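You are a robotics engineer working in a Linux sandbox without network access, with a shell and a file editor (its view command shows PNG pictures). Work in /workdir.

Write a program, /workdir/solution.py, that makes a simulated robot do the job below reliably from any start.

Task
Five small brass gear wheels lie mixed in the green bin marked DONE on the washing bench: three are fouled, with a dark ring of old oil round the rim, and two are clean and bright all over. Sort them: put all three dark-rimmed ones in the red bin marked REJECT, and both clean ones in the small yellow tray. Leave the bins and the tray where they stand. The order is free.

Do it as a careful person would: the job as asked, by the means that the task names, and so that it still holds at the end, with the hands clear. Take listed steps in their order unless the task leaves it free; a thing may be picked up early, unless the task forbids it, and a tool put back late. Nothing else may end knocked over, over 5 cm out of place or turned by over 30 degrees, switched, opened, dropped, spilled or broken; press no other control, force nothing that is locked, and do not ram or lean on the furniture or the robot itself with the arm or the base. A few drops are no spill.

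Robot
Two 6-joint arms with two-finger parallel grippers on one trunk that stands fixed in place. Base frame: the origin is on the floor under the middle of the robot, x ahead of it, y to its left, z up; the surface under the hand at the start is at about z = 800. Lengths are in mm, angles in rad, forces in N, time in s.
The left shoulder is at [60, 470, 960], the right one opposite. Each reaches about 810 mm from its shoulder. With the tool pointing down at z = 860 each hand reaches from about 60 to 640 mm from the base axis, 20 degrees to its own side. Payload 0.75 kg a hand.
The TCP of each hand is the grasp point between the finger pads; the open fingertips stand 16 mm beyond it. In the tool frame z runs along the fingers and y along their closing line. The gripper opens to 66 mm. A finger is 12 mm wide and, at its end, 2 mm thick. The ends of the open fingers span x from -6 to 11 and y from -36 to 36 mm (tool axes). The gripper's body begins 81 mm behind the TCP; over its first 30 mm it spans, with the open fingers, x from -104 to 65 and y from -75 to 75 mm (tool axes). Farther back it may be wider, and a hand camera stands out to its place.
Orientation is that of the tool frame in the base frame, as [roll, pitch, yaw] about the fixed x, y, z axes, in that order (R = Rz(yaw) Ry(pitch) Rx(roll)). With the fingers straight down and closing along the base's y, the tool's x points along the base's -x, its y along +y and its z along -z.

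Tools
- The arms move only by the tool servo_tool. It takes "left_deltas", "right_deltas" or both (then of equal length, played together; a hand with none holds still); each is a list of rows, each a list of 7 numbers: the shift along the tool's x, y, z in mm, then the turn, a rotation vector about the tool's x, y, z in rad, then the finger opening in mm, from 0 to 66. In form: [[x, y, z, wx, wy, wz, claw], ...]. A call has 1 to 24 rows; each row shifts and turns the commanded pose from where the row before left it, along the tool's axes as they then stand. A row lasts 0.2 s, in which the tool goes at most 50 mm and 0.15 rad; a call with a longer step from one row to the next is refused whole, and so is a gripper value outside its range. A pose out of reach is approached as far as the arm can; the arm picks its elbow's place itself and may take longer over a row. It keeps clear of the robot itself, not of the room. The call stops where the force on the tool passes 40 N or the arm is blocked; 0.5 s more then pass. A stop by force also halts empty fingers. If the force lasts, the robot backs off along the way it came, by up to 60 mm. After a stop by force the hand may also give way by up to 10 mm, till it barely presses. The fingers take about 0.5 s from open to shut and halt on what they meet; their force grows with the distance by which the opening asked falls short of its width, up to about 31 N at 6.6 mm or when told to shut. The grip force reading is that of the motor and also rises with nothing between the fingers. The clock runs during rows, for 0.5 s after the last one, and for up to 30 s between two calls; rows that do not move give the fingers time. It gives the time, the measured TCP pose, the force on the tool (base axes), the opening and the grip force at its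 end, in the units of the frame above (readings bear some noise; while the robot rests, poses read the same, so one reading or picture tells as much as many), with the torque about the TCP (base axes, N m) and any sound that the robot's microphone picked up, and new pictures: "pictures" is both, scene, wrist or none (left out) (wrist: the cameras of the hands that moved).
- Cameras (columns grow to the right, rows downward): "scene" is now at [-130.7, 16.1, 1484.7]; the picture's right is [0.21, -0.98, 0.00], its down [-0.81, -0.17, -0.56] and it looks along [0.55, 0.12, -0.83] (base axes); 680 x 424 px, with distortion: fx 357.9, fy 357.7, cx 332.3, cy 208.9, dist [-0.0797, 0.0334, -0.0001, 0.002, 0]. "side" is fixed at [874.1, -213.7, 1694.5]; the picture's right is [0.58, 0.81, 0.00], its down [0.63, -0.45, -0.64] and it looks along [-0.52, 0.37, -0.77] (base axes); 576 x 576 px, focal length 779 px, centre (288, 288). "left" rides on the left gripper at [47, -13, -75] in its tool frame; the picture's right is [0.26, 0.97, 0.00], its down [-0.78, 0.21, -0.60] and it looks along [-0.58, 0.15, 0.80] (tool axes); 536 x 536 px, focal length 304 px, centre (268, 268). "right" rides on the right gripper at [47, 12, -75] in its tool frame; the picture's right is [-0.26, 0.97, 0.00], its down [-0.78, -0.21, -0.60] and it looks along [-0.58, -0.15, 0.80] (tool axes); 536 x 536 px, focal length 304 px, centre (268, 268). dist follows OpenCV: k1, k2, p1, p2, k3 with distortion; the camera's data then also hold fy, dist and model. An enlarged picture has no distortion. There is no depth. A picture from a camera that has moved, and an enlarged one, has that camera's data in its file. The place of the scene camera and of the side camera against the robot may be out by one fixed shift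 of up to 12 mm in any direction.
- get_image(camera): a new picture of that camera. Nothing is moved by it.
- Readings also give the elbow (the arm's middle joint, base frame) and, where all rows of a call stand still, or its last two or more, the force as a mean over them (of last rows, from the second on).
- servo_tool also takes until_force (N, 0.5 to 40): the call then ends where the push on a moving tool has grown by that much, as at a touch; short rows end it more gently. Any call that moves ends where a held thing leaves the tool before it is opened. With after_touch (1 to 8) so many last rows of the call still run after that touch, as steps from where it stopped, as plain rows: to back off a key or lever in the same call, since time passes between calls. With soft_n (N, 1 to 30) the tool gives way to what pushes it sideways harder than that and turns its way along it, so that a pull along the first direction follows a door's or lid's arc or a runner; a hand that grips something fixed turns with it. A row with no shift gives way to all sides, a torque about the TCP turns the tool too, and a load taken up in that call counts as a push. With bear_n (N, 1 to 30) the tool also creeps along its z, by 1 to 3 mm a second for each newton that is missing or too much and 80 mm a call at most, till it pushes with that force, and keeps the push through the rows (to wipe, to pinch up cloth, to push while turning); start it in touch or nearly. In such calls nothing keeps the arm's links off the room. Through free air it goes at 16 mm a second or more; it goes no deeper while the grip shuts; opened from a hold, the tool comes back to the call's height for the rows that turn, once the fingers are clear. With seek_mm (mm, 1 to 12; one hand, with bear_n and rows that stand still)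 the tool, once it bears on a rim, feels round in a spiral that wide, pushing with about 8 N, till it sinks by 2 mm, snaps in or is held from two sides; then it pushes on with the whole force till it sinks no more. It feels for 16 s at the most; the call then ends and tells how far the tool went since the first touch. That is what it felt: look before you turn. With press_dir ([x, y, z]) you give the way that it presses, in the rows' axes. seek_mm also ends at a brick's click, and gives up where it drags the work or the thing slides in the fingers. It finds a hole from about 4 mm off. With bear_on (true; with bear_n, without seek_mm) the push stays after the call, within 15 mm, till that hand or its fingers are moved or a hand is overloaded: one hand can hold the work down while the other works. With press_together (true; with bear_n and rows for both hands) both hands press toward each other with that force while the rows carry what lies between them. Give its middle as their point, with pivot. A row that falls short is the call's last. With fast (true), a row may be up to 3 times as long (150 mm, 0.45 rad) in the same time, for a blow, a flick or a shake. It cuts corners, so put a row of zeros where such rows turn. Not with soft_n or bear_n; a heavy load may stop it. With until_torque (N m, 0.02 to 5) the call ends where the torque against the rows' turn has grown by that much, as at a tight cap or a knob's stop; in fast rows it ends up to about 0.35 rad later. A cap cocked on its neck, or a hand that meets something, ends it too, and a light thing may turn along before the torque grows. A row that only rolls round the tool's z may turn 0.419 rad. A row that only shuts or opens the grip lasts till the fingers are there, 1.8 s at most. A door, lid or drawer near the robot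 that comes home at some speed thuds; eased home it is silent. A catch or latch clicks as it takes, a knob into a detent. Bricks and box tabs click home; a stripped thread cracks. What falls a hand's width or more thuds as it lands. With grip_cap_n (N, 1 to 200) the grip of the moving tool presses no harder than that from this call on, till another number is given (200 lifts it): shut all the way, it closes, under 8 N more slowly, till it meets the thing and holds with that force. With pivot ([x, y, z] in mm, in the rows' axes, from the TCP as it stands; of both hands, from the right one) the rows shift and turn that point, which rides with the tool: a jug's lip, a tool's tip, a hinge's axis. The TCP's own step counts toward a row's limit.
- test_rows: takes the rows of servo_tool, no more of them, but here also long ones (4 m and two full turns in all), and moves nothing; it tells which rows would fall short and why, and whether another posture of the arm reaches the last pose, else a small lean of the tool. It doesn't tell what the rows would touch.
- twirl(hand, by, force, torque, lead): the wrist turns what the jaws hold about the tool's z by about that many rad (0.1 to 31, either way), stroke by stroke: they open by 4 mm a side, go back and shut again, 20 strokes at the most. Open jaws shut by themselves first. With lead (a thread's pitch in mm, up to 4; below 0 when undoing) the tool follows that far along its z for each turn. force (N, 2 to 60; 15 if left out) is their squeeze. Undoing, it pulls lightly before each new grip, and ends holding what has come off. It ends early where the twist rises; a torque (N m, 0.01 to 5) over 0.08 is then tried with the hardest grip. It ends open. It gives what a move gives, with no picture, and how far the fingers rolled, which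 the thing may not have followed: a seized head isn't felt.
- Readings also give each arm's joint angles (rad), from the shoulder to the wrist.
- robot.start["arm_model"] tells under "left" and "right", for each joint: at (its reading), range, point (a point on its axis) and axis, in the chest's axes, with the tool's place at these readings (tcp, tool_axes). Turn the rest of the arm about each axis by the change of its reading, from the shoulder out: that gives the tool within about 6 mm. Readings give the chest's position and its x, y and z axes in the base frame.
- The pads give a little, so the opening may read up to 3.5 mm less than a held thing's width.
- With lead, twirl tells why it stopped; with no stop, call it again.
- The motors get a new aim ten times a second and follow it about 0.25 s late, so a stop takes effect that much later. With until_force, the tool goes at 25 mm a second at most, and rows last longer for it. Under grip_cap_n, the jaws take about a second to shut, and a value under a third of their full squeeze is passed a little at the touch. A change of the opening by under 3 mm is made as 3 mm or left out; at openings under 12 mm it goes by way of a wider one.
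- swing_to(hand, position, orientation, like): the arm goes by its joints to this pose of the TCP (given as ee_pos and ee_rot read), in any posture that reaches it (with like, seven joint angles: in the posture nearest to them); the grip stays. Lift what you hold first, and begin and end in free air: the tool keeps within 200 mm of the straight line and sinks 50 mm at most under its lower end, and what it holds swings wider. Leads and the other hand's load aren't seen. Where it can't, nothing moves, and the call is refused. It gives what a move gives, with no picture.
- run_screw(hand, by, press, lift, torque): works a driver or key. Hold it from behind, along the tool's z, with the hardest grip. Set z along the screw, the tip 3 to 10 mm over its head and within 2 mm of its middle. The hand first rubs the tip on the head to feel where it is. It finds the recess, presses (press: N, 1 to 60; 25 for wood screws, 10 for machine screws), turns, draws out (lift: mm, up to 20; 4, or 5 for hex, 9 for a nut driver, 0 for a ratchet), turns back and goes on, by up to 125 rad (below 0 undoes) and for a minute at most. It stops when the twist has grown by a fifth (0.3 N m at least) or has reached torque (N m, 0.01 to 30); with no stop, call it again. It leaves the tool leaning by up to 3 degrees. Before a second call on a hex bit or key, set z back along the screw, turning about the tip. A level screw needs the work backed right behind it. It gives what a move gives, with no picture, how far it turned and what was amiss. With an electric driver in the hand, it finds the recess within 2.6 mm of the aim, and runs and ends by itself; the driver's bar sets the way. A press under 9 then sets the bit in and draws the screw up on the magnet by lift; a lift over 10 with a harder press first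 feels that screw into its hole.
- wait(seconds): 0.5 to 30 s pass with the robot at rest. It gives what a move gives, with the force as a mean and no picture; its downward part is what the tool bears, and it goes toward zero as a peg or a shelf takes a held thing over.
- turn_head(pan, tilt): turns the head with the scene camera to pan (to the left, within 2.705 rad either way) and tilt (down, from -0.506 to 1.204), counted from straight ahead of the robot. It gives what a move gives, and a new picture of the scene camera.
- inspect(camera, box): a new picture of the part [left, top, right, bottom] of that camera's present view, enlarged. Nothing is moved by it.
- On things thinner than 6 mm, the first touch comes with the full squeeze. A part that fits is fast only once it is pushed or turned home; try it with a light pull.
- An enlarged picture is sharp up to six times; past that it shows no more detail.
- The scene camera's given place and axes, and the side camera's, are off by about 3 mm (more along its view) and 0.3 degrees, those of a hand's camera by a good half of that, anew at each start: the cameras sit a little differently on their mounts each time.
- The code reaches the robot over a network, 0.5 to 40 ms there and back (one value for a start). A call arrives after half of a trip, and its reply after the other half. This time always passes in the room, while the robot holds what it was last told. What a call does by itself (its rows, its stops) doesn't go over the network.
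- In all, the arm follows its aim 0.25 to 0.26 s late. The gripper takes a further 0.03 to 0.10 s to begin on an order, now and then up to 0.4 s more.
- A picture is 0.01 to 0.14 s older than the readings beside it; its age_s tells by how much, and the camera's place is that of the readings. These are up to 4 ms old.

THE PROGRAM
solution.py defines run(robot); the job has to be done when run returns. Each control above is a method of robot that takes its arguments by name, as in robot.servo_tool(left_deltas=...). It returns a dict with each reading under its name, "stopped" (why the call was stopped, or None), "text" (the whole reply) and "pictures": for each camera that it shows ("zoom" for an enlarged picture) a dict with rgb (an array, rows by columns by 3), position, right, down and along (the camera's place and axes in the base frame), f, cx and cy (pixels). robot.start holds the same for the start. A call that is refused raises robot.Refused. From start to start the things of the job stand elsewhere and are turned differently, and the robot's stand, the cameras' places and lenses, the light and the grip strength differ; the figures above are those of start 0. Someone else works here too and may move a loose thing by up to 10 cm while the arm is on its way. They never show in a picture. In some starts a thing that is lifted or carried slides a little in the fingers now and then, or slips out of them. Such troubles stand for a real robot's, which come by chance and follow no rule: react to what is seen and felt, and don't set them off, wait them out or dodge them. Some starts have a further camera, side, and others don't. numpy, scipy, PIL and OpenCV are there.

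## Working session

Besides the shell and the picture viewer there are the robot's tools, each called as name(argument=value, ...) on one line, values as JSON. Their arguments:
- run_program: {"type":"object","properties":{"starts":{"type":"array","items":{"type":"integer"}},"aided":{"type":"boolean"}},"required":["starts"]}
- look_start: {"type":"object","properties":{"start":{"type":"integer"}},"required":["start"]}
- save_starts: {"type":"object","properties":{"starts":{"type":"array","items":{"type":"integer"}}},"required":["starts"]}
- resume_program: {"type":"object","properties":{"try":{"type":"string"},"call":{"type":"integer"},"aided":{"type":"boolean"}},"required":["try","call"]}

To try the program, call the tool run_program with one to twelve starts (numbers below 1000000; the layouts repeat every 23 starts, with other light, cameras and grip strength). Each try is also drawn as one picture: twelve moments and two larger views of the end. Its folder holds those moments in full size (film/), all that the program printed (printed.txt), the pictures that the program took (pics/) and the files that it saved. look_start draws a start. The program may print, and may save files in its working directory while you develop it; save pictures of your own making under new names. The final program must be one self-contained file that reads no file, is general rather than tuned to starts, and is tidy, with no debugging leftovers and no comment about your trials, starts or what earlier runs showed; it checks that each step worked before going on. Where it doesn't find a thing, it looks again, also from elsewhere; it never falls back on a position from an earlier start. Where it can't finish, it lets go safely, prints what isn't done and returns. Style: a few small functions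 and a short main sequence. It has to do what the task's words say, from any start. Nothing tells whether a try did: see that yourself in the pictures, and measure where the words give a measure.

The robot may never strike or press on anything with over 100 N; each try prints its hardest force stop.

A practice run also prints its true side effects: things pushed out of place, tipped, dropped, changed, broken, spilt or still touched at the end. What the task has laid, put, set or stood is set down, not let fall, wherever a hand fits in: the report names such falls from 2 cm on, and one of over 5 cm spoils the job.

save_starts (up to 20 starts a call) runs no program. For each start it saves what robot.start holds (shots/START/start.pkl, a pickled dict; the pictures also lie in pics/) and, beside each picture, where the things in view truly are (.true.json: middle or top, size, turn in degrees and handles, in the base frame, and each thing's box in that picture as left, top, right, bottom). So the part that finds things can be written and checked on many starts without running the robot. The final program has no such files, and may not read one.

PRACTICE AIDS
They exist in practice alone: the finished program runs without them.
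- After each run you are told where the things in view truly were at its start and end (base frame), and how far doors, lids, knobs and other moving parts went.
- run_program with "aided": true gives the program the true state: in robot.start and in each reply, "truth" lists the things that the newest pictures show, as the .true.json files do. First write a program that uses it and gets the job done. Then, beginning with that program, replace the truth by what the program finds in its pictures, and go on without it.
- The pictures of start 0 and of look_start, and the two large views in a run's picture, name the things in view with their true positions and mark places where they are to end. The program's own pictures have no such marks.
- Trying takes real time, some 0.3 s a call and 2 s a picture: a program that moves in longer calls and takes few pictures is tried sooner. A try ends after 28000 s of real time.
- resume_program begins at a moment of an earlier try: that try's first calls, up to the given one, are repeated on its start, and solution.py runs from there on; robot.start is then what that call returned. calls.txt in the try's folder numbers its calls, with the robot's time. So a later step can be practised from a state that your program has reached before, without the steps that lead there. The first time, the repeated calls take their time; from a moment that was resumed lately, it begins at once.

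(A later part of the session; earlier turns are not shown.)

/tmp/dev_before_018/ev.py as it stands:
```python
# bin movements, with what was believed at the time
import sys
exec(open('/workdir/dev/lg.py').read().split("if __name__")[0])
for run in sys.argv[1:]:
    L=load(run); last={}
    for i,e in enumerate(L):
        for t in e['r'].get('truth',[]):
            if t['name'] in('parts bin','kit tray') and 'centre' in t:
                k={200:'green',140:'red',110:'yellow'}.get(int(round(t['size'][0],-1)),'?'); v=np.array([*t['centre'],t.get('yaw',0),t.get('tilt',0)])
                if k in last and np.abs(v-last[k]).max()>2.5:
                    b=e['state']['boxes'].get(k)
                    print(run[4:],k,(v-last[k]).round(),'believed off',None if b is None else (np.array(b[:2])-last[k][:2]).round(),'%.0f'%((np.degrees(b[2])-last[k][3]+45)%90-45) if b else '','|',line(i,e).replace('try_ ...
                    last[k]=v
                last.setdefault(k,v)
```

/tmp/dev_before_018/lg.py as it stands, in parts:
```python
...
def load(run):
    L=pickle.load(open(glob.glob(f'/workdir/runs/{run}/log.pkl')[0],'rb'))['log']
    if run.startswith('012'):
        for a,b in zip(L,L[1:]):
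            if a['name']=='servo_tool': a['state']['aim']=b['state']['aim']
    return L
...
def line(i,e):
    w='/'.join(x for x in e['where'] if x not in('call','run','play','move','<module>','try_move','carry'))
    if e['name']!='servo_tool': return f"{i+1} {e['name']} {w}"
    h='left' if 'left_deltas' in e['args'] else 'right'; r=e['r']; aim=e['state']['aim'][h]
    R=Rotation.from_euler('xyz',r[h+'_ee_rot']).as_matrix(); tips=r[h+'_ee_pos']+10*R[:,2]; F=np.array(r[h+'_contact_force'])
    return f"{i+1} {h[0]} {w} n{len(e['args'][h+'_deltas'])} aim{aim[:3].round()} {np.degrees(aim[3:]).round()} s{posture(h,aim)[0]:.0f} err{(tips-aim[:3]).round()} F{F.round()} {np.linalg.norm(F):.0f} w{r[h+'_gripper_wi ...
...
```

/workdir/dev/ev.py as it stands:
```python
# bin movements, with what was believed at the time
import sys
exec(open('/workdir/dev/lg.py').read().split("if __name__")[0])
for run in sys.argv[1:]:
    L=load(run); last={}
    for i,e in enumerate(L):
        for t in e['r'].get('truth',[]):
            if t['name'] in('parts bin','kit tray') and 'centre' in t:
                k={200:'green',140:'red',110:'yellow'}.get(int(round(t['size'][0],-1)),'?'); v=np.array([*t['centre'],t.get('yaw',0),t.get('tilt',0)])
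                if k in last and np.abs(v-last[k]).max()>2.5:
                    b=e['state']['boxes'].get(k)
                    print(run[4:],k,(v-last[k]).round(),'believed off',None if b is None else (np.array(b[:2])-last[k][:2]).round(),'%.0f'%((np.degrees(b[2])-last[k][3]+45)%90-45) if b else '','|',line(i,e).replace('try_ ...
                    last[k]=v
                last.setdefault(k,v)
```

run_program(starts=[11,5,14,20], aided=true)

```text
start 11: the program ran to its end; ended at 767 s after 435 calls; force stops 1, the hardest at 40 N; side effects: none; picture: runs/030_start11/film.png
truly, at the start (base frame, mm): oily pinion middle [405.0, 91.0, 812.0], turned 90.0 degrees; inspection reject bin top [434.0, 398.0, 804.0], turned -7.0 degrees; oily pinion middle [355.0, 121.0, 812.0], turned 90.0 degrees; oily pinion middle [455.0, 61.0, 812.0], turned 90.0 degrees; brass pinion middle [355.0, 61.0, 812.0], turned 90.0 degrees; first kit tray top [466.0, -147.0, 803.0], turned -162.0 degrees; brass pinion middle [455.0, 121.0, 812.0], turned 90.0 degrees; parts bin middle [405.0, 91.0, 845.0], turned -90.0 degrees; kit tray middle [466.0, -147.0, 820.0], turned -163.0 degrees; drying cabinet door middle [578.0, -311.0, 1000.0], turned to 0.0 degrees (shut 0.0, open 110.0); wash button middle [642.0, 195.0, 962.0], slid to -0.0 (shut 0.0, open 4.0); ultrasonic cleaner power switch middle [636.0, 80.0, 957.0], turned to 0.0 degrees (shut 0.0, open 90.0); parts bin middle [434.0, 398.0, 835.0], turned -7.0 degrees; wash time dial middle [636.0, 140.0, 882.0], turned to 0.0 degrees (shut 0.0, open 60.0)
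truly, at the end (base frame, mm): oily pinion middle [416.0, 369.0, 812.0], turned 143.0 degrees; inspection reject bin top [434.0, 406.0, 804.0], turned -8.0 degrees; oily pinion middle [428.0, 406.0, 812.0], turned 90.0 degrees; oily pinion middle [447.0, 483.0, 812.0], turned -166.0 degrees; brass pinion middle [498.0, -146.0, 818.0], turned -7.0 degrees; first kit tray top [465.0, -148.0, 803.0], turned -162.0 degrees; brass pinion middle [462.0, -151.0, 811.0], turned -96.0 degrees; drying heat dial middle [586.0, -555.0, 1025.0], turned to 0.0 degrees (shut 0.0, open 120.0); drying cabinet power switch middle [586.0, -665.0, 1025.0], turned to 0.0 degrees (shut 0.0, open 90.0); parts bin middle [434.0, 406.0, 835.0], turned -8.0 degrees; sponge middle [380.0, -880.0, 816.0]; side panel middle [455.0, 890.0, 815.0], turned -90.0 degrees
truly, parts that move: drying cabinet door turns from 0 (shut) to 110 (open) degrees: 0 at the start, 0 to 0 on the way, 0 at the end; wash button slides from 0 (shut) to 4 (open) mm: -0 at the start, -0 to -0 on the way, -0 at the end; ultrasonic cleaner power switch turns from 0 (shut) to 90 (open) degrees: 0 at the start, 0 to 0 on the way, 0 at the end; wash time dial turns from 0 (shut) to 60 (open) degrees: 0 at the start, 0 to 0 on the way, 0 at the end; drying heat dial turns from 0 (shut) to 120 (open) degrees: 0 at the start, 0 to 0 on the way, 0 at the end; drying cabinet power switch turns from 0 (shut) to 90 (open) degrees: 0 at the start, 0 to 0 on the way, 0 at the end; washing bench first drawer slides from 0 (shut) to 331 (open) mm: 0 at the start, 0 to 0 on the way, 0 at the end; cleaner lid turns from 0 (shut) to 100 (open) degrees: -0 at the start, -0 to -0 on the way, -0 at the end
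   SET clean gaps [ 4. -0.] [  74. -108.]
   SET fouled gaps [20. 10.] [ 75. 107.]
   SETUP DONE 61 (array([405.,  91.]), -90.0)
75 left fouled [367. 135.] -> red 
106 left fouled [345.  76.] -> red 
Trouble: the left hand missed the gear.
125 left fouled [315.  69.] -> red 
   slide left 125 lump
   slid to [316.  67.]
141 left fouled [316.  67.] -> red 
   slide left 141 ring
   slid to [325.  65.]
157 left fouled [325.  65.] -> red 
182 left clean [457. 121.] -> green [354.  60.]
206 right clean [356.  60.] -> yellow 
229 left fouled [509.  40.] -> red 
   slide left 231 ring
   slid to [486.  56.]
248 left fouled [486.  56.] -> red 
   STOP call 265 stopped in row 5 (left hand): the held thing left the tool; the commanded pose is now the measured one
Trouble: the gear slipped out of the left hand.
306 right clean [306.  28.] -> yellow 
   slide left 307 teeth
   slid to [310.  26.]
322 right clean [310.  26.] -> yellow 
   slide left 322 teeth
   slid to [309.  28.]
337 right clean [309.  28.] -> yellow 
   STOP call 345 stopped in row 1 (right hand): the force on the tool passed its limit at 40 N (the readings are from after the stop); the commanded pose is now the me
Trouble: the right hand was stopped.
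351 right clean [311.  27.] -> yellow 
   slide left 351 teeth
   slid to [337.  80.]
366 right clean [337.  80.] -> yellow 
Trouble: the clean gear isn't seen where it was set down.
Done: 3 of 3 fouled gears are in the red box.
Not done: 1 of 2 clean gears are in the yellow box.

start 5: the program ran to its end; ended at 363 s after 231 calls; force stops 1, the hardest at 46 N; side effects: none; picture: runs/030_start5/film.png
truly, at the start (base frame, mm): oily pinion middle [505.0, 183.0, 812.0], turned 90.0 degrees; inspection reject bin top [498.0, 429.0, 804.0], turned -6.0 degrees; oily pinion middle [455.0, 213.0, 812.0], turned 90.0 degrees; oily pinion middle [555.0, 153.0, 812.0], turned 90.0 degrees; brass pinion middle [455.0, 153.0, 812.0], turned 90.0 degrees; first kit tray top [445.0, -77.0, 803.0], turned -145.0 degrees; brass pinion middle [555.0, 213.0, 812.0], turned 90.0 degrees; kit tray middle [445.0, -77.0, 820.0], turned -147.0 degrees; parts bin middle [498.0, 429.0, 835.0], turned -6.0 degrees; parts bin middle [505.0, 183.0, 845.0], turned -90.0 degrees; wash button middle [742.0, 245.0, 962.0], slid to -0.0 (shut 0.0, open 4.0)
truly, at the end (base frame, mm): oily pinion middle [493.0, 429.0, 812.0], turned 89.0 degrees; inspection reject bin top [498.0, 429.0, 804.0], turned -5.0 degrees; oily pinion middle [490.0, 477.0, 812.0], turned 93.0 degrees; oily pinion middle [493.0, 375.0, 812.0], turned 58.0 degrees; brass pinion middle [405.0, -46.0, 811.0], turned 159.0 degrees; first kit tray top [431.0, -59.0, 803.0], turned -145.0 degrees; brass pinion middle [444.0, -73.0, 811.0], turned -17.0 degrees; parts bin middle [498.0, 429.0, 835.0], turned -5.0 degrees; sponge middle [480.0, -830.0, 816.0]
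truly, parts that move: wash button slides from 0 (shut) to 4 (open) mm: -0 at the start, -0 to -0 on the way, -0 at the end; wash time dial turns from 0 (shut) to 60 (open) degrees: 0 at the start, 0 to 0 on the way, 0 at the end; ultrasonic cleaner power switch turns from 0 (shut) to 90 (open) degrees: 0 at the start, 0 to 0 on the way, 0 at the end; washing bench first drawer slides from 0 (shut) to 331 (open) mm: 0 at the start, 0 to 0 on the way, 0 at the end; cleaner lid turns from 0 (shut) to 100 (open) degrees: -0 at the start, -0 to -0 on the way, -0 at the end; drying cabinet door turns from 0 (shut) to 110 (open) degrees: 0 at the start, 0 to 0 on the way, 0 at the end
   SET clean gaps [ 2. -0.] [  74. -108.]
   SET fouled gaps [ 4. 78.] [-75. -29.]
   STOP call 63 stopped in row 3 (left hand): the force on the tool passed its limit at 46 N (the readings are from after the stop); the commanded pose is now the mea
   setup Trouble('the left hand was stopped')
   SETUP DONE 66 (array([505., 183.]), -90.0)
80 left fouled [501. 196.] -> red 
102 left fouled [555. 168.] -> red 
124 left fouled [475. 276.] -> red 
   slide left 124 ring
   slid to [474. 238.]
138 left fouled [474. 238.] -> red 
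162 left clean [555. 226.] -> yellow 
186 left clean [388. 119.] -> yellow 
   slide left 186 teeth
   slid to [420. 153.]
203 left clean [420. 153.] -> yellow 
Done: 3 of 3 fouled gears are in the red box.
Done: 2 of 2 clean gears are in the yellow box.

start 14: the program ran to its end; ended at 829 s after 480 calls; force stops 0; side effects: none; picture: runs/030_start14/film.png
truly, at the start (base frame, mm): oily pinion middle [455.0, 163.0, 812.0], turned 90.0 degrees; inspection reject bin top [475.0, 436.0, 804.0], turned -153.0 degrees; oily pinion middle [405.0, 193.0, 812.0], turned 90.0 degrees; oily pinion middle [505.0, 133.0, 812.0], turned 90.0 degrees; brass pinion middle [405.0, 133.0, 812.0], turned 90.0 degrees; first kit tray top [363.0, -49.0, 803.0], turned 126.0 degrees; brass pinion middle [505.0, 193.0, 812.0], turned 90.0 degrees; drying heat dial middle [636.0, -555.0, 1025.0], turned to 0.0 degrees (shut 0.0, open 120.0); drying cabinet door middle [628.0, -311.0, 1000.0], turned to 0.0 degrees (shut 0.0, open 110.0); parts bin middle [475.0, 436.0, 835.0], turned -153.0 degrees; parts bin middle [455.0, 163.0, 845.0], turned -90.0 degrees; cleaner lid middle [738.0, 390.0, 953.0], turned to -0.0 degrees (shut 0.0, open 100.0); wash button middle [692.0, 195.0, 962.0], slid to -0.0 (shut 0.0, open 4.0)
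truly, at the end (base frame, mm): oily pinion middle [471.0, 418.0, 812.0], turned 67.0 degrees; inspection reject bin top [474.0, 436.0, 804.0], turned -153.0 degrees; oily pinion middle [415.0, 462.0, 812.0], turned -163.0 degrees; oily pinion middle [450.0, 469.0, 812.0], turned -179.0 degrees; brass pinion middle [341.0, -33.0, 811.0], turned 161.0 degrees; first kit tray top [359.0, -45.0, 803.0], turned 122.0 degrees; brass pinion middle [362.0, -83.0, 811.0], turned -29.0 degrees; parts bin middle [474.0, 436.0, 835.0], turned -153.0 degrees; drying heat dial middle [636.0, -555.0, 1025.0], turned to 0.0 degrees (shut 0.0, open 120.0); drying cabinet power switch middle [636.0, -665.0, 1025.0], turned to 0.0 degrees (shut 0.0, open 90.0); sponge middle [430.0, -880.0, 816.0]
truly, parts that move: drying heat dial turns from 0 (shut) to 120 (open) degrees: 0 at the start, 0 to 0 on the way, 0 at the end; drying cabinet door turns from 0 (shut) to 110 (open) degrees: 0 at the start, 0 to 0 on the way, 0 at the end; cleaner lid turns from 0 (shut) to 100 (open) degrees: -0 at the start, -0 to -0 on the way, -0 at the end; wash button slides from 0 (shut) to 4 (open) mm: -0 at the start, -0 to -0 on the way, -0 at the end; drying cabinet power switch turns from 0 (shut) to 90 (open) degrees: 0 at the start, 0 to 0 on the way, 0 at the end; wash time dial turns from 0 (shut) to 60 (open) degrees: 0 at the start, 0 to 0 on the way, 0 at the end; ultrasonic cleaner power switch turns from 0 (shut) to 90 (open) degrees: 0 at the start, 0 to 0 on the way, 0 at the end; washing bench first drawer slides from 0 (shut) to 331 (open) mm: 0 at the start, 0 to 0 on the way, 0 at the end
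   SET fouled gaps [19. 10.] [ 74. 106.]
   SET fouled gaps [ 2. -0.] [ -75. -108.]
   SET clean gaps [ 0. -0.] [  76. -107.]
   SETUP DONE 79 (array([455., 163.]), -90.0)
121 left fouled [457. 158.] -> red 
147 left clean [497. 193.] -> yellow 
   STOP call 167 stopped in row 1 (left hand): the held thing left the tool; the commanded pose is now the measured one
Trouble: the gear slipped out of the left hand.
173 left fouled [329. 218.] -> red 
   slide left 173 ring
Trouble: the fouled gear isn't seen where it was slid to.
194 left fouled [372. 193.] -> red 
Trouble: the fouled gear isn't where it was.
241 left fouled [352. 216.] -> red 
   slide left 242 lump
   slid to [348. 213.]
257 left fouled [348. 213.] -> red 
   slide left 257 lump
   slid to [350. 214.]
272 left fouled [350. 214.] -> red 
Trouble: the left hand missed the gear.
289 left fouled [350. 218.] -> red 
   slide left 289 lump
   slid to [348. 216.]
304 left fouled [348. 216.] -> red 
   slide left 304 lump
   slid to [348. 219.]
319 left fouled [348. 219.] -> red 
Trouble: the left hand missed the gear.
337 left fouled [362. 227.] -> red 
   slide left 337 lump
   slid to [356. 224.]
352 left fouled [356. 224.] -> red 
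   STOP call 368 stopped in row 6 (left hand): the held thing left the tool; the commanded pose is now the measured one
Trouble: the gear slipped out of the left hand.
379 left fouled [544. 107.] -> red 
   slide left 379 ring
   slid to [509. 119.]
395 left fouled [509. 119.] -> red 
429 left clean [338.  63.] -> yellow 
   slide left 429 teeth
   slid to [364. 125.]
444 left clean [364. 125.] -> yellow 
Done: 3 of 3 fouled gears are in the red box.
Done: 2 of 2 clean gears are in the yellow box.

start 20: the program ran to its end; ended at 516 s after 303 calls; force stops 0; side effects: none; picture: runs/030_start20/film.png
truly, at the start (base frame, mm): oily pinion middle [455.0, 62.0, 812.0], turned 90.0 degrees; inspection reject bin top [470.0, 293.0, 804.0], turned 72.0 degrees; oily pinion middle [405.0, 92.0, 812.0], turned 90.0 degrees; oily pinion middle [505.0, 32.0, 812.0], turned 90.0 degrees; brass pinion middle [405.0, 32.0, 812.0], turned 90.0 degrees; first kit tray top [420.0, -158.0, 803.0], turned -180.0 degrees; brass pinion middle [505.0, 92.0, 812.0], turned 90.0 degrees; kit tray middle [420.0, -158.0, 820.0], turned 179.0 degrees; parts bin middle [455.0, 62.0, 845.0], turned -90.0 degrees; parts bin middle [470.0, 293.0, 835.0], turned 72.0 degrees; drying cabinet door middle [628.0, -311.0, 1000.0], turned to 0.0 degrees (shut 0.0, open 110.0); wash button middle [692.0, 195.0, 962.0], slid to -0.0 (shut 0.0, open 4.0); ultrasonic cleaner power switch middle [686.0, 80.0, 957.0], turned to 0.0 degrees (shut 0.0, open 90.0)
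truly, at the end (base frame, mm): oily pinion middle [413.0, 308.0, 812.0], turned -178.0 degrees; inspection reject bin top [469.0, 293.0, 804.0], turned 72.0 degrees; oily pinion middle [460.0, 281.0, 812.0], turned 81.0 degrees; oily pinion middle [466.0, 316.0, 812.0], turned -127.0 degrees; brass pinion middle [416.0, -186.0, 811.0], turned -99.0 degrees; first kit tray top [420.0, -158.0, 803.0], turned -180.0 degrees; brass pinion middle [413.0, -145.0, 811.0], turned -1.0 degrees; drying heat dial middle [637.0, -555.0, 1025.0], turned to 0.0 degrees (shut 0.0, open 120.0); drying cabinet power switch middle [636.0, -665.0, 1025.0], turned to 0.0 degrees (shut 0.0, open 90.0); sponge middle [430.0, -880.0, 816.0]
truly, parts that move: drying cabinet door turns from 0 (shut) to 110 (open) degrees: 0 at the start, 0 to 0 on the way, 0 at the end; wash button slides from 0 (shut) to 4 (open) mm: -0 at the start, -0 to -0 on the way, -0 at the end; ultrasonic cleaner power switch turns from 0 (shut) to 90 (open) degrees: 0 at the start, 0 to 0 on the way, 0 at the end; drying heat dial turns from 0 (shut) to 120 (open) degrees: 0 at the start, 0 to 0 on the way, 0 at the end; drying cabinet power switch turns from 0 (shut) to 90 (open) degrees: 0 at the start, 0 to 0 on the way, 0 at the end; wash time dial turns from 0 (shut) to 60 (open) degrees: 0 at the start, 0 to 0 on the way, 0 at the end; washing bench first drawer slides from 0 (shut) to 331 (open) mm: 0 at the start, 0 to 0 on the way, 0 at the end; cleaner lid turns from 0 (shut) to 100 (open) degrees: -0 at the start, -0 to -0 on the way, -0 at the end
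   SET clean gaps [ 2. -0.] [  74. -106.]
   SET fouled gaps [34. 16.] [ 77. 107.]
   SETUP DONE 69 (array([455.,  62.]), -90.0)
111 left fouled [423.  96.] -> red 
132 left fouled [452.  61.] -> red 
156 left clean [508.  91.] -> green [402.  24.]
179 right clean [402.  23.] -> yellow 
Trouble: the clean gear has moved.
190 right clean [454.  34.] -> yellow 
212 left fouled [550.  20.] -> red 
   slide left 213 ring
   slid to [518.  40.]
230 left fouled [518.  40.] -> red 
254 left clean [351.  -7.] -> green [377.  36.]
   slide left 254 teeth
   slid to [372.  13.]
271 right clean [372.  13.] -> yellow 
Done: 3 of 3 fouled gears are in the red box.
Done: 2 of 2 clean gears are in the yellow box.
```

```bash
cd /workdir; cat > dev/sl.py <<'EOF'
# true result of each slide
import sys
exec(open('/workdir/dev/lg.py').read().split("if __name__")[0])
for run in sys.argv[1:]:
    L=load(run); i=0
    while i<len(L):
        if 'drag' in L[i]['where'] and L[i]['args'].get('bear_n'):
            h='left' if 'left_deltas' in L[i]['args'] else 'right'; j=i
            while j<len(L)-1 and 'drag' in L[j]['where']: j+=1
            aim=L[i]['state']['aim'][h]
            G=lambda k:[t for t in L[k]['r']['truth'] if 'pinion' in t['name'] and 'centre' in t]
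            g0=min(G(i-1),key=lambda t:np.linalg.norm(aim[:2]-t['centre'][:2])); oth=[t['centre'] for t in G(i-1) if t is not g0]
            c=[t for t in G(j-1) if t['centre'] not in oth]; g1=min(c,key=lambda t:np.linalg.norm(aim[:2]-t['centre'][:2])) if c else g0
            z=[round(L[k]['r'][h+'_ee_pos'][2]-10*np.cos(np.linalg.norm(aim[3:5]))) for k in (i-1,i,i+1)]
            print(run[4:],i+1,h[0],np.degrees(aim[3:]).round(),'z',z,'want',(L[i+1]['state']['aim'][h]-aim)[:2].round(),'got',np.subtract(g1['centre'],g0['centre']),g0.get('tilt'),g1.get('tilt'))
            i=j
        i+=1
EOF
python3 dev/sl.py $(cd runs; ls -d 030*); python3 dev/ev.py $(cd runs; ls -d 030*) | cut -c1-135
```

```text
start11 135 l [ -6. -25. -66.] z [843, 823, 822] want [32. -0.] got [22. -2.  0.] 0 0
start11 151 l [ -6.  -3. -49.] z [842, 822, 822] want [6. 3.] got [-1.  3.  0.] 0 0
start11 242 l [ 31. -18. -84.] z [831, 827, 827] want [-34.  32.] got [-30.  32.   0.] 0 0
start11 316 l [-21. -17. -93.] z [846, 820, 806] want [40. 35.] got [1. 1. 0.] 0 0
start11 331 l [ -8. -20. -93.] z [840, 822, 806] want [33. 42.] got [ 7. 12.  0.] 0 0
start11 360 l [-12. -20. -86.] z [841, 822, 822] want [33. 43.] got [27. 38.  0.] 0 0
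start14 183 l [-19.  16.  92.] z [849, 827, 813] want [ 37. -31.] got [ 12. -18.   9.] 0 90
start14 252 l [-6.  8.  3.] z [843, 842, 845] want [-4.  3.] got [1. 0. 0.] 90 90
start14 267 l [-6. 10.  1.] z [844, 843, 846] want [-4.  3.] got [0. 0. 0.] 90 90
start14 299 l [ 0. 10.  1.] z [841, 841, 844] want [-2.  3.] got [1. 0. 0.] 90 90
start14 314 l [ 1. 12.  1.] z [847, 841, 844] want [-0.  3.] got [0. 0. 0.] 90 90
start14 347 l [ 2. 19. 62.] z [846, 839, 843] want [1. 7.] got [1. 2. 0.] 90 90
start14 389 l [  32.  -13. -173.] z [839, 829, 828] want [-45.  20.] got [-36.  19.   0.] 0 0
start14 438 l [  6. -18. -90.] z [844, 833, 833] want [33. 53.] got [27. 51.  0.] 0 0
start20 224 l [ 35. -11. -70.] z [833, 825, 824] want [-33.   3.] got [-28.  10.   0.] 0 0
start20 265 l [-15. -18. -92.] z [847, 832, 833] want [34. 34.] got [23. 31.  0.] 0 0
start5 132 l [-3. 19. 89.] z [846, 829, 829] want [ -0. -45.] got [  2. -37.   0.] 0 0
start5 197 l [-21. -19. -88.] z [839, 833, 833] want [40. 41.] got [33. 39.  0.] 0 0
start11 red [ 0.  8.  0. -1.  0.] believed off [0. 8.] -3 | 265 l put_down/lower n5 aim[448. 466. 808.] [ 4. 13. 82.] s380 err[ 3. -4. 
start14 green [-3.  2.  0.  0.  0.] believed off [-14.  -9.] 0 | 278 l pick_up/lower n4 aim[349. 224. 810.] [-19.  24. -44.] s485 err[ 
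start14 green [-6.  0.  0.  1.  0.] believed off [-11. -11.] 0 | 280 l pick_up/lower n1 aim[346. 214. 823.] [-19.  24. -44.] s491 err[-
start14 green [-4.  3.  0.  0.  0.] believed off [-13.  -9.] -0 | 410 l pick_up/look_closely n4 aim[511. 133. 854.] [ 23. -18. -49.] s4
start14 yellow [-4.  4.  0. -4.  0.] believed off [-5. -7.] 3 | 465 l put_down/rise n9 aim[341. -42. 958.] [  2. -10. -57.] s565 err[ -
start5 green [-1. 14.  0.  0.  0.] believed off [-5. -0.] -0 | 62 l _run/lower n3 aim[546. 233. 854.] [  35.   30. -176.] s499 err[-26.
start5 yellow [-6.  9.  0.  1.  0.] believed off [1. 2.] 1 | 184 l put_down/rise n9 aim[456. -83. 958.] [ 20. -25. -44.] s520 err[-55. 
start5 green [-5. -4.  0. -1.  0.] believed off [-5. -1.] -0 | 195 l slide_free/slide_free/lower n1 aim[376. 106. 855.] [-21. -19. -88.
start5 yellow [-8.  9.  0. -1.  0.] believed off [1. 1.] 1 | 224 l put_down/rise n9 aim[411. -55. 958.] [  6. -20. -60.] s549 err[-16. 
```

```bash
cd /workdir; ls dev; cat build.sh; wc -l dev/p_*.py; cat dev/p_see.py
```

```text
acc.py
base.py
boxfit.py
bx.py
col.py
collect.py
corner.py
crop.py
drop.py
e1.py
e2.py
e3.py
est.py
ev.py
final_v1.py
final_v2.py
fr.py
handerr.py
hook.py
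hov.py
kin.py
lag.py
land.py
lg.py
lowfail.py
lump.py
miss.py
miss2.py
mont.py
odd.pkl
odd.py
odd2.py
p_act.py
p_plan.py
p_scene.py
p_see.py
pnp.py
show.py
sl.py
slip.py
slips.py
st.py
sub.py
t_box.py
t_crop.py
t_det.py
t_fit.py
t_fit2.py
t_free.py
t_free2.py
t_free3.py
t_g.py
t_gap.py
t_gear.py
t_hold.py
t_hub.py
t_jump.py
t_lump.py
t_lump2.py
t_map.py
t_path.py
t_plan.py
t_rel.py
t_rows.py
t_shape.py
t_teeth.py
t_tray.py
t_view.py
t_why.py
tr.py
tray.py
x_slide.py
#!/bin/sh
cd /workdir
cat dev/p_see.py dev/p_scene.py dev/p_plan.py dev/p_act.py > solution.py
[ "$1" = final ] || cat dev/hook.py >> solution.py
python3 -c "import ast;ast.parse(open('/workdir/solution.py').read())"
  466 dev/p_act.py
  216 dev/p_plan.py
  121 dev/p_scene.py
  325 dev/p_see.py
 1128 total
"""Sorts five brass gears out of the green bin: fouled ones to the red bin, clean ones to the yellow tray."""
from contextlib import suppress
from dataclasses import dataclass
from itertools import permutations, product

import cv2
import numpy as np
from scipy.optimize import linear_sum_assignment
from scipy.spatial.transform import Rotation

BENCH_Z = 800.0
GEAR_RADIUS, HUB_RADIUS, GEAR_HEIGHT, TEETH = 17.5, 11.0, 16.0, 16
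GEAR_TOP_Z = BENCH_Z + 19.0
HOME = {"fouled": "red", "clean": "yellow"}
COUNT = {"fouled": 3, "clean": 2}


class Trouble(Exception):
    """A step didn't work out."""


def apart(one, other):
    return np.linalg.norm(one.xy - other.xy)


def spin(angle):
    return np.array([[np.cos(angle), -np.sin(angle)], [np.sin(angle), np.cos(angle)]])


# ---------------------------------------------------------------- the things on the bench

@dataclass(eq=False)
class Gear:
    """From above, a gear shows a "ring" or "teeth", or is a mere "lump" if it doesn't lie flat.

    A fouled gear that lies upside down shows teeth like a clean one, but no hub.
    """
    kind: str
    xy: np.ndarray
    shows: str = "lump"
    hub: bool = False
    close: bool = False  # seen from close by
    failures: int = 0
    slides: int = 0  # since the last try to grasp it


@dataclass(eq=False)
class Box:
    """An open bin or tray; its front wall, at the local -y end, may be lower than the others."""
    colour: str
    width: float
    length: float
    height: float
    front: float
    wall: float
    xy: np.ndarray = None
    yaw: float = 0.0
    hidden: bool = False  # not found by the scene camera but by a hand's, and only roughly

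    def local(self, xy):
        return (xy - self.xy) @ spin(self.yaw)

    def world(self, xy):
        return xy @ spin(self.yaw).T + self.xy

    def holds(self, xy, margin=0.0):
        return np.all(np.abs(self.local(xy)) < np.array([self.width, self.length]) / 2 - margin, axis=-1)

    def way_in(self, xy):
        """The shift to the nearest place in the box where a gear has room all round."""
        limit = np.maximum(np.array([self.width, self.length]) / 2 - 60, 0)
        return self.world(np.clip(self.local(xy), -limit, limit)) - xy

    def slots(self):
        """Places for a gear, in the box's own axes, that leave room for the others."""
        if self.width == self.length:
            return np.array([spin(turn) @ (22, 0) for turn in np.radians(np.arange(0, 360, 15))])
        return np.array([(x, y) for x in range(-30, 31, 10) for y in (-50, 0, 50)])

    def corners(self):
        end, slope = self.length / 2, self.height - self.front
        side = [(end, 0), (end, self.height), (slope - end, self.height), (-end, self.front), (-end, 0)]
        return np.array([(s * self.width / 2, y, BENCH_Z + z) for s in (-1, 1) for y, z in side])

    def clearance(self, points):
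        """How far each point stays beside or above the nearest wall."""
        x, y = np.moveaxis(self.local(points[..., :2]), -1, 0)
        z = points[..., 2] - BENCH_Z
        across, along = np.abs(x) - self.width / 2, np.abs(y) - self.length / 2
        side_top = np.minimum(self.height, self.front + np.maximum(y + self.length / 2, 0))
        end_top = np.where(y > 0, self.height, self.front)
        sides = np.maximum(np.maximum(np.abs(across) - self.wall, along), z - side_top)
        ends = np.maximum(np.maximum(np.abs(along) - self.wall, across), z - end_top)
        return np.minimum(sides, ends)


# ---------------------------------------------------------------- seeing

def project(picture, points):
    """Pixel coordinates of points in the base frame; far outside the picture for those behind the camera."""
    offset = points - picture["position"]
    depth = np.maximum(offset @ picture["along"], 1e-3)
    x, y = (np.clip(offset @ picture[axis] / depth, -2, 2) for axis in ("right", "down"))
    k1, k2, p1, p2, k3 = picture.get("dist", np.zeros(5))
    r2 = np.minimum(x * x + y * y, 2.5)
    gain = 1 + r2 * (k1 + r2 * (k2 + r2 * k3))
    u = x * gain + 2 * p1 * x * y + p2 * (r2 + 2 * x * x)
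    v = y * gain + p1 * (r2 + 2 * y * y) + 2 * p2 * x * y
    return np.stack([picture["cx"] + picture["f"] * u, picture["cy"] + picture.get("fy", picture["f"]) * v], -1)


def greenness(rgb):
    """Green over blue for green pixels, else 0: the green bin has more of it than the green bench."""
    red, green, blue = np.moveaxis(rgb, -1, 0)
    return np.where((green > 1.5 * red) & (green > 1.1 * blue) & (green > 0.12), green / (blue + 0.01), 0)


class TopView:
    """A picture laid out on the level plane of the gear tops: columns run along x, rows along y."""

    def __init__(self, picture, centre, half_size, step):
        self.eye, self.step = np.asarray(picture["position"]), step
        self.origin = np.asarray(centre, float) - half_size
        columns, rows = (2 * np.broadcast_to(half_size, 2) / step).astype(int) + 1
        x, y = np.meshgrid(self.origin[0] + step * np.arange(columns), self.origin[1] + step * np.arange(rows))
        uv = (project(picture, np.stack([x, y, np.full_like(x, GEAR_TOP_Z)], -1)) - 0.5).astype(np.float32)
        source = cv2.GaussianBlur(picture["rgb"].astype(np.float32) / 255, (0, 0), 0.7)
        self.rgb = cv2.remap(source, uv[..., 0], uv[..., 1], cv2.INTER_LINEAR)
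        self.hue, self.saturation, self.value = cv2.split(cv2.cvtColor(self.rgb, cv2.COLOR_RGB2HSV))
        greens = greenness(source[::4, ::4])
        self.bench_green = np.percentile(greens[greens > 0], 35) if greens.any() else 1.3

    def cells(self, points):
        """Where points above or below the plane appear in this view."""
        scale = (GEAR_TOP_Z - self.eye[2]) / np.minimum(points[:, 2:] - self.eye[2], -10)
        return (self.eye[:2] + (points[:, :2] - self.eye[:2]) * scale - self.origin) / self.step

    def colour_mask(self, colour):
        hue, saturation, lit = self.hue, self.saturation, self.value > 0.12
        if colour == "red":
            return lit & ((hue < 16) | (hue > 335)) & (saturation > 0.35)
        if colour == "yellow":
            return lit & (hue > 30) & (hue < 64) & (saturation > 0.45)
        return greenness(self.rgb) > 1.17 * min(self.bench_green, 1.55)


def fit_box(view, box, near=None):
    """Lays the box's outline over its colour: turned any way `near` a point, or else close to its known place.

    Returns (x, y, yaw), the part of the outline seen in that colour, and the part of what is seen that disagrees.
    Dark grey and unseen places count neither way, since the robot may be hiding the box there.
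    """
    mask = view.colour_mask(box.colour)
    hidden = (view.value < 0.12) | ((view.saturation < 0.3) & (view.value < 0.45))
    neutral = (view.saturation < 0.3) | ((view.hue > 30) & (view.hue < 100))
    weight = np.select([mask, hidden, neutral], [1, 0, -0.15], -1).astype(np.float32)
    corners = box.corners()
    guess, hold = (np.r_[box.xy, box.yaw], (8, 8, 50000)) if near is None else (np.r_[near, 0], (0.05, 0.05, 0))

    def outline(pose):
        points = np.c_[corners[:, :2] @ spin(pose[2]).T + pose[:2], corners[:, 2]]
        return cv2.convexHull((view.cells(points) * 16).astype(np.int32))

    def inside(pose):
        return cv2.fillConvexPoly(np.zeros(mask.shape, np.uint8), outline(pose), 1, shift=4)

    def score(pose):
        return float(np.vdot(weight, inside(pose))) * view.step ** 2 - (pose - guess) ** 2 @ hold

    def climb(pose):
        best, stride = score(pose), 12.0
        moves = np.array([(x, y, a / 90) for x in (-1, 0, 1) for y in (-1, 0, 1) for a in (-1, 0, 1)])
        while stride > 0.7:
            scores = [score(pose + stride * move) for move in moves]
            if max(scores) > best:
                pose, best = pose + stride * moves[np.argmax(scores)], max(scores)
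            else:
                stride /= 2
        return pose

    seeds = [guess]
    if near is not None:
        shifts, turns = range(-50, 51, 25), np.radians(range(0, 90 if box.width == box.length else 360, 30))
        seeds = [max((guess + (x, y, turn) for x in shifts for y in shifts), key=score) for turn in turns]
    pose = max(map(climb, sorted(seeds, key=score)[-6:]), key=score)
    covered = inside(pose) > 0
    around = cv2.dilate(covered.astype(np.uint8), np.ones((int(60 / view.step),) * 2)) > 0
    right = (mask & covered).sum()
    wrong = (covered & (weight == -1)).sum() + (mask & around & ~covered).sum()
    return pose, right / max(cv2.contourArea(outline(pose)) / 256, 1), wrong / max(right + wrong, 1)


def refit_box(picture, box):
    return fit_box(TopView(picture, box.xy, box.length + 40, 2.0), box)


def find_box(picture, box):
    """Searches the whole bench in one picture; returns what fit_box gives for the best patch of the box's colour."""
    view = TopView(picture, (460, 0), np.array([300, 760]), 4.0)
    mask = cv2.morphologyEx(view.colour_mask(box.colour).astype(np.uint8), cv2.MORPH_OPEN, np.ones((3, 3)))
    _, _, stats, centres = cv2.connectedComponentsWithStats(mask)
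    fits = [(None, 0, 1)]
    for i in 1 + np.argsort(-stats[1:, cv2.CC_STAT_AREA])[:3]:
        if stats[i, cv2.CC_STAT_AREA] * view.step ** 2 > 0.2 * box.width * box.length:
            centre = view.origin + centres[i] * view.step
            fits.append(fit_box(TopView(picture, centre, box.length + 40, 2.0), box, centre))
    return max(fits, key=lambda fit: fit[1] - 2 * fit[2])


def ring_mean(view, image, inner, outer):
    """The mean of an image over a ring round every point."""
    axis = view.step * np.arange(-int(outer / view.step) - 1, int(outer / view.step) + 2)
    radius = np.hypot(*np.meshgrid(axis, axis))
    ring = np.clip(np.minimum(radius - inner if inner else 9, outer - radius) / view.step + 0.5, 0, 1)
    return cv2.filter2D(image.astype(np.float32), -1, ring / ring.sum())


def colours_round(view, centres, radii):
    """The colours at 96 angles round each centre, each a mean over the radii."""
    angles = np.linspace(0, 2 * np.pi, 96, endpoint=False)
    points = centres[:, None, None] + np.multiply.outer(radii, np.c_[np.cos(angles), np.sin(angles)])
    cells = ((points - view.origin) / view.step).astype(np.float32).reshape(-1, 96, 2)
    return cv2.remap(view.rgb, cells, None, cv2.INTER_LINEAR).reshape(len(centres), len(radii), 96, 3).mean(1)


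def has_teeth(view, xy):
    centres = xy + 0.75 * np.array([(x, y) for x in range(-5, 6) for y in range(-5, 6)])
    waves = np.fft.rfft(np.sqrt(colours_round(view, centres, (14.5, 15.5, 16.5, 17.5))), axis=1) / 96
    power = (np.abs(waves) ** 2).sum(-1)
    others = power[:, TEETH + np.array([-5, -4, -3, -2, 2, 3, 4, 5])].mean(1)
    return np.max(power[:, TEETH] / (others + 1e-5)) > 5


def has_hub(view, xy):
    shade = np.log(view.rgb.sum(-1) + 0.1)
    detail = cv2.GaussianBlur(shade, (0, 0), 0.7 / view.step) - cv2.GaussianBlur(shade, (0, 0), 1.5 / view.step)
    column, row = np.round((xy - view.origin) / view.step).astype(int)
    return ring_mean(view, detail ** 2, 0, 7)[row, column] > 0.012 ** 2


def has_dark_ring(view, xy):
    hub, ring = (colours_round(view, xy[None], radii)[0] for radii in ((6, 7, 8), (13.5, 14.5, 15.5)))
    in_picture = ring.any(-1)
    return np.mean(in_picture & (hub[:, 0] > 1.25 * ring[:, 0] + 0.03)) > 0.85


def brassiness(view):
    """1 where the view has the colour of brass and is about the brightest thing nearby, 0 elsewhere."""
    red, green, blue = cv2.split(view.rgb)
    light = np.minimum(red, green)
    coloured = ((light - blue > 0.1 * view.value + 0.02) | (light > 0.8)) & (green > 0.5 * red)
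    shine = light + np.maximum(light - blue, 0)
    disc = cv2.getStructuringElement(cv2.MORPH_ELLIPSE, (int(16 / view.step) | 1,) * 2)
    brightest = cv2.dilate(cv2.GaussianBlur(shine, (0, 0), 1.5 / view.step), disc)
    return coloured * np.clip((shine / (brightest + 0.02) - 0.55) / 0.15, 0, 1)


def paleness(view):
    """How much paler a gear-sized disc is than the yellow round it: so brass shows in the yellow tray."""
    yellowish = (view.hue > 25) & (view.hue < 64) & (view.value > 0.12)
    inner, disc = (ring_mean(view, image, 0, 15) for image in (view.saturation * yellowish, yellowish))
    outer, ring = (ring_mean(view, image, 18, 23) for image in (view.saturation * yellowish, yellowish))
    return (outer / (ring + 0.01) - inner / (disc + 0.01)) * (disc > 0.9) * (ring > 0.4)


def mirror_and_dark(view):
    """Where the view is yellower than the green round it, as brass is even where it mirrors that; and where dark."""
    hue, saturation, value = view.hue, view.saturation, view.value
    floor_hue = min(np.percentile(np.r_[hue[(hue > 90) & (hue < 180) & (saturation > 0.3)], 140], 25), 140)
    return ((hue > 25) & (hue < floor_hue - 17) & (saturation > 0.25),
            (value < 0.08) | (value < 0.6) & (saturation < np.where((hue > 90) & (hue < 200), 0.25, 0.4)))


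def mirroring(view):
    """How much more a gear-sized disc is yellowed than the green round it: so brass shows in a corner of the bin."""
    mirror, dark = mirror_and_dark(view)
    metal = mirror & ~dark
    return (ring_mean(view, metal, 0, 16) - ring_mean(view, metal, 17, 22)) * (ring_mean(view, metal, 11, 14) > 0.85)


def find_lumps(view, gears):
    """Gear-sized patches beside the given gears that are dark or mirror the floor, with glints of brass."""
    hue, saturation, value = view.hue, view.saturation, view.value
    mirror, dark = mirror_and_dark(view)
    mask = cv2.morphologyEx((mirror | dark).astype(np.uint8), cv2.MORPH_CLOSE, np.ones((5, 5)))
    for gear in gears:
        top, foot = view.cells(np.array([(*gear.xy, GEAR_TOP_Z - depth) for depth in (0, GEAR_HEIGHT)])).astype(int)
        cv2.line(mask, top.tolist(), foot.tolist(), 0, int((2 * GEAR_RADIUS + 4) / view.step))
    mask = cv2.morphologyEx(mask, cv2.MORPH_OPEN, np.ones((9, 9)))
    floor = ring_mean(view, (saturation > 0.3) & ~mirror & ~dark, 30, 36)
    glints = ring_mean(view, (hue > 25) & (hue < 75) & (saturation > 0.35) & (value > 0.2), 0, 22)
    _, labels, stats, centres = cv2.connectedComponentsWithStats(mask)
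    cut_off = {0, *labels[[0, -1]].flat, *labels[:, [0, -1]].flat}
    lumps = []
    for i, ((*_, width, height, area), centre) in enumerate(zip(stats * view.step, centres)):
        cell = int(centre[1]), int(centre[0])
        if i not in cut_off and 350 < area * view.step < 1700 and 25 < max(width, height) < 62:
            if floor[cell] > 0.7 and glints[cell] > 0.005:
                kind = "fouled" if dark[labels == i].mean() > 0.12 else "clean"
                lumps.append(Gear(kind, view.origin + view.step * centre))
    return lumps


def find_gears(picture, centre, half_size):
    """A fouled gear is a brass hub in a dark ring; a clean one is brass right out to its teeth."""
    view = TopView(picture, centre, half_size + 25, 0.75)
    brass = brassiness(view)
    dark = (view.saturation < 0.45) & (brass < 0.5) & ((view.hue < 90) | (view.saturation < 0.25)) | (view.value < 0.1)
    hub = ring_mean(view, brass, 0, HUB_RADIUS) - ring_mean(view, brass, HUB_RADIUS, 15)
    face = ring_mean(view, brass, 0, 16) - ring_mean(view, brass, 17, 22)
    gears = []
    for kind, response, bright in (("fouled", hub * (ring_mean(view, dark, 13, 16) > 0.5), True),
                                   ("clean", face * (ring_mean(view, brass, 11.5, 14.5) > 0.75), True),
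                                   ("clean", 6 * paleness(view), True), ("clean", mirroring(view), False)):
        shows, confirms = ("teeth", has_teeth) if kind == "clean" else ("ring", has_dark_ring)
        while response.max() > 0.55:
            row, column = np.unravel_index(response.argmax(), response.shape)
            xy = view.origin + view.step * np.array([column, row])
            if all(np.linalg.norm(xy - gear.xy) > 25 for gear in gears) and confirms(view, xy):
                gears.append(Gear(kind, xy, shows, bright and has_hub(view, xy)))
            cv2.circle(response, (int(column), int(row)), int(12 / view.step), 0, -1)
    gears += find_lumps(view, gears)
    for gear in gears:
        gear.close = np.linalg.norm(view.eye - (*gear.xy, GEAR_TOP_Z)) < 160
    return gears
```

```bash
cd /workdir; cat dev/p_scene.py
```

```text
# ---------------------------------------------------------------- what is known of the scene

class Scene:
    """Where the boxes and the gears are, in the terms of the arms' own readings."""

    def __init__(self):
        self.boxes = {"green": Box("green", 200, 260, 90, 45, 4), "red": Box("red", 140, 200, 70, 35, 4),
                      "yellow": Box("yellow", 110, 110, 40, 40, 3)}
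        self.gears, self.held = [], None
        self.offset, self.trust = np.zeros(2), 0.0  # from the scene camera's places to the arms'
        self.landmarks = []  # the gears as the scene camera last saw them
        self.back = 480.0  # cabinets stand behind the green bin: the gripper's body keeps before this x
        self.mishaps = []  # the poses that were being tried when something went wrong

    def found_boxes(self):
        return [box for box in self.boxes.values() if box.xy is not None]

    def box_at(self, xy):
        return next((box for box in self.found_boxes() if box.holds(xy)), None)

    def floor_at(self, xy):
        return BENCH_Z + sum(box.wall * box.holds(xy) for box in self.found_boxes())

    def unsorted(self):
        return [gear for gear in self.gears if self.box_at(gear.xy) is not self.boxes[HOME[gear.kind]]]

    def complete(self):
        return len(self.found_boxes()) == len(self.boxes) and len(self.gears) == sum(COUNT.values())

    def put_box(self, box, pose):
        """Sets a box's place; the gears in it go along."""
        if box.xy is not None:
            period = np.pi / 2 if box.width == box.length else np.pi
            turn = (pose[2] - box.yaw + period / 2) % period - period / 2
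            for gear in self.gears:
                if box.holds(gear.xy):
                    gear.xy = pose[:2] + spin(turn) @ (gear.xy - box.xy)
        elif box.colour == "green":
            self.back = pose[0] + box.length / 2 - 14
        box.xy, box.yaw = pose[:2], pose[2]

    def align(self, seen, weight):
        """Keeps the offset at the weighted mean of how the hand cameras and the scene camera differ on the gears.

        Returns how far this look lies off that mean.
        """
        pairs = product(seen, self.landmarks)
        shifts = np.reshape([new.xy - old.xy for new, old in pairs if new.shows == old.shows != "lump"], (-1, 2))
        shifts = shifts[np.linalg.norm(shifts, axis=1) < (22 if self.trust else 36)]
        if not len(shifts):
            return np.zeros(2)
        agree = np.linalg.norm(shifts[:, None] - shifts, axis=-1) < 10
        shift = shifts[agree[np.argmax(agree.sum(1) - np.linalg.norm(shifts, axis=1) / 40)]].mean(0)
        self.trust += weight
        by = shift * weight / self.trust
        self.offset, self.back = self.offset + by, self.back + by[0]
        for thing in [*(box for box in self.found_boxes() if not box.hidden), *self.gears, *self.landmarks]:
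            thing.xy = thing.xy + by
        return shift - by

    def note(self, seen, within=125.0, guess=False, in_passing=False):
        """Takes each gear seen for a known one `within` that distance, or for one still missing, and returns these.

        A lump counts as a missing gear only as a `guess`, and no gear does if a known one like it is due nearby.
        An unsorted gear keeps a place seen from close by, unless a look from afar finds it well away from there.
        A sorted gear keeps its place if it is seen only `in_passing`.
        """
        def mismatch(new, old):
            far = 25 if old.xy is None else apart(new, old)
            if far > within:
                fits = False
            elif new.shows == "lump":
                fits, far = old.shows == "lump" and far < 40 and guess == (old.xy is None), far + 100
            else:
                fits = new.shows == old.shows or old.shows == "lump" and (new.shows, old.kind) != ("ring", "clean")
            return far ** 0.5 + (new.kind != old.kind) * (4 if new.hub else 1) if fits else 100

        kinds = [gear.kind for gear in [*self.gears, self.held] if gear]
        known = self.gears + [Gear(kind, None) for kind in COUNT for _ in range(COUNT[kind] - kinds.count(kind))]
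        cost = np.reshape([[mismatch(new, old) for old in known] for new in seen], (len(seen), len(known)))
        pairs = [(seen[i], known[j]) for i, j in zip(*linear_sum_assignment(cost)) if cost[i, j] < 100]
        due, unsorted = set(self.gears) - {old for _, old in pairs}, self.unsorted()
        pairs = [(new, old) for new, old in pairs if old in self.gears
                 or not any(gear.shows == new.shows and apart(new, gear) < 70 for gear in due)]
        for new, old in pairs:
            if old in unsorted:
                keep = old.close and not new.close and apart(new, old) < 40
            else:
                keep = old in self.gears and in_passing and apart(new, old) < 60
            old.shows = new.shows
            if not keep:
                old.xy, old.close = new.xy, new.close
        self.gears = [gear for gear in known if gear.xy is not None]
        return [old for _, old in pairs]

    def guess(self, seen):
        """Takes the lump that was seen most often, and tried least, for a missing gear."""
        def near(places, lump):
            return sum(np.linalg.norm(place[:2] - lump.xy) < 32 for place in places)

        def doubt(lump):
            at_home = self.box_at(lump.xy) is self.boxes[HOME[lump.kind]]
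            return 1.5 * near(self.mishaps, lump) + 2 * at_home - near([other.xy for other in seen], lump)

        lumps = [lump for lump in seen if lump.shows == "lump" and not near([gear.xy for gear in self.gears], lump)]
        self.note(sorted(lumps, key=doubt)[:1], guess=True)

    def clearance(self, points, but=None):
        """How far each point stays from the walls and the gears; a gear may be passed more closely than a wall."""
        room = np.full(points.shape[:-1], 50.0)
        for box in self.found_boxes():
            near = box.holds(points[..., :2], -40) & (points[..., 2] < BENCH_Z + box.height + 20)
            room[near] = np.minimum(room[near], box.clearance(points[near]))
        low = points[..., 2] < GEAR_TOP_Z + 15
        for gear in self.gears:
            if gear is not but:
                beside = np.linalg.norm(points[low][:, :2] - gear.xy, axis=-1) - GEAR_RADIUS
                room[low] = np.minimum(room[low], 3 + np.maximum(beside, points[low][:, 2] - GEAR_TOP_Z))
        return room
```

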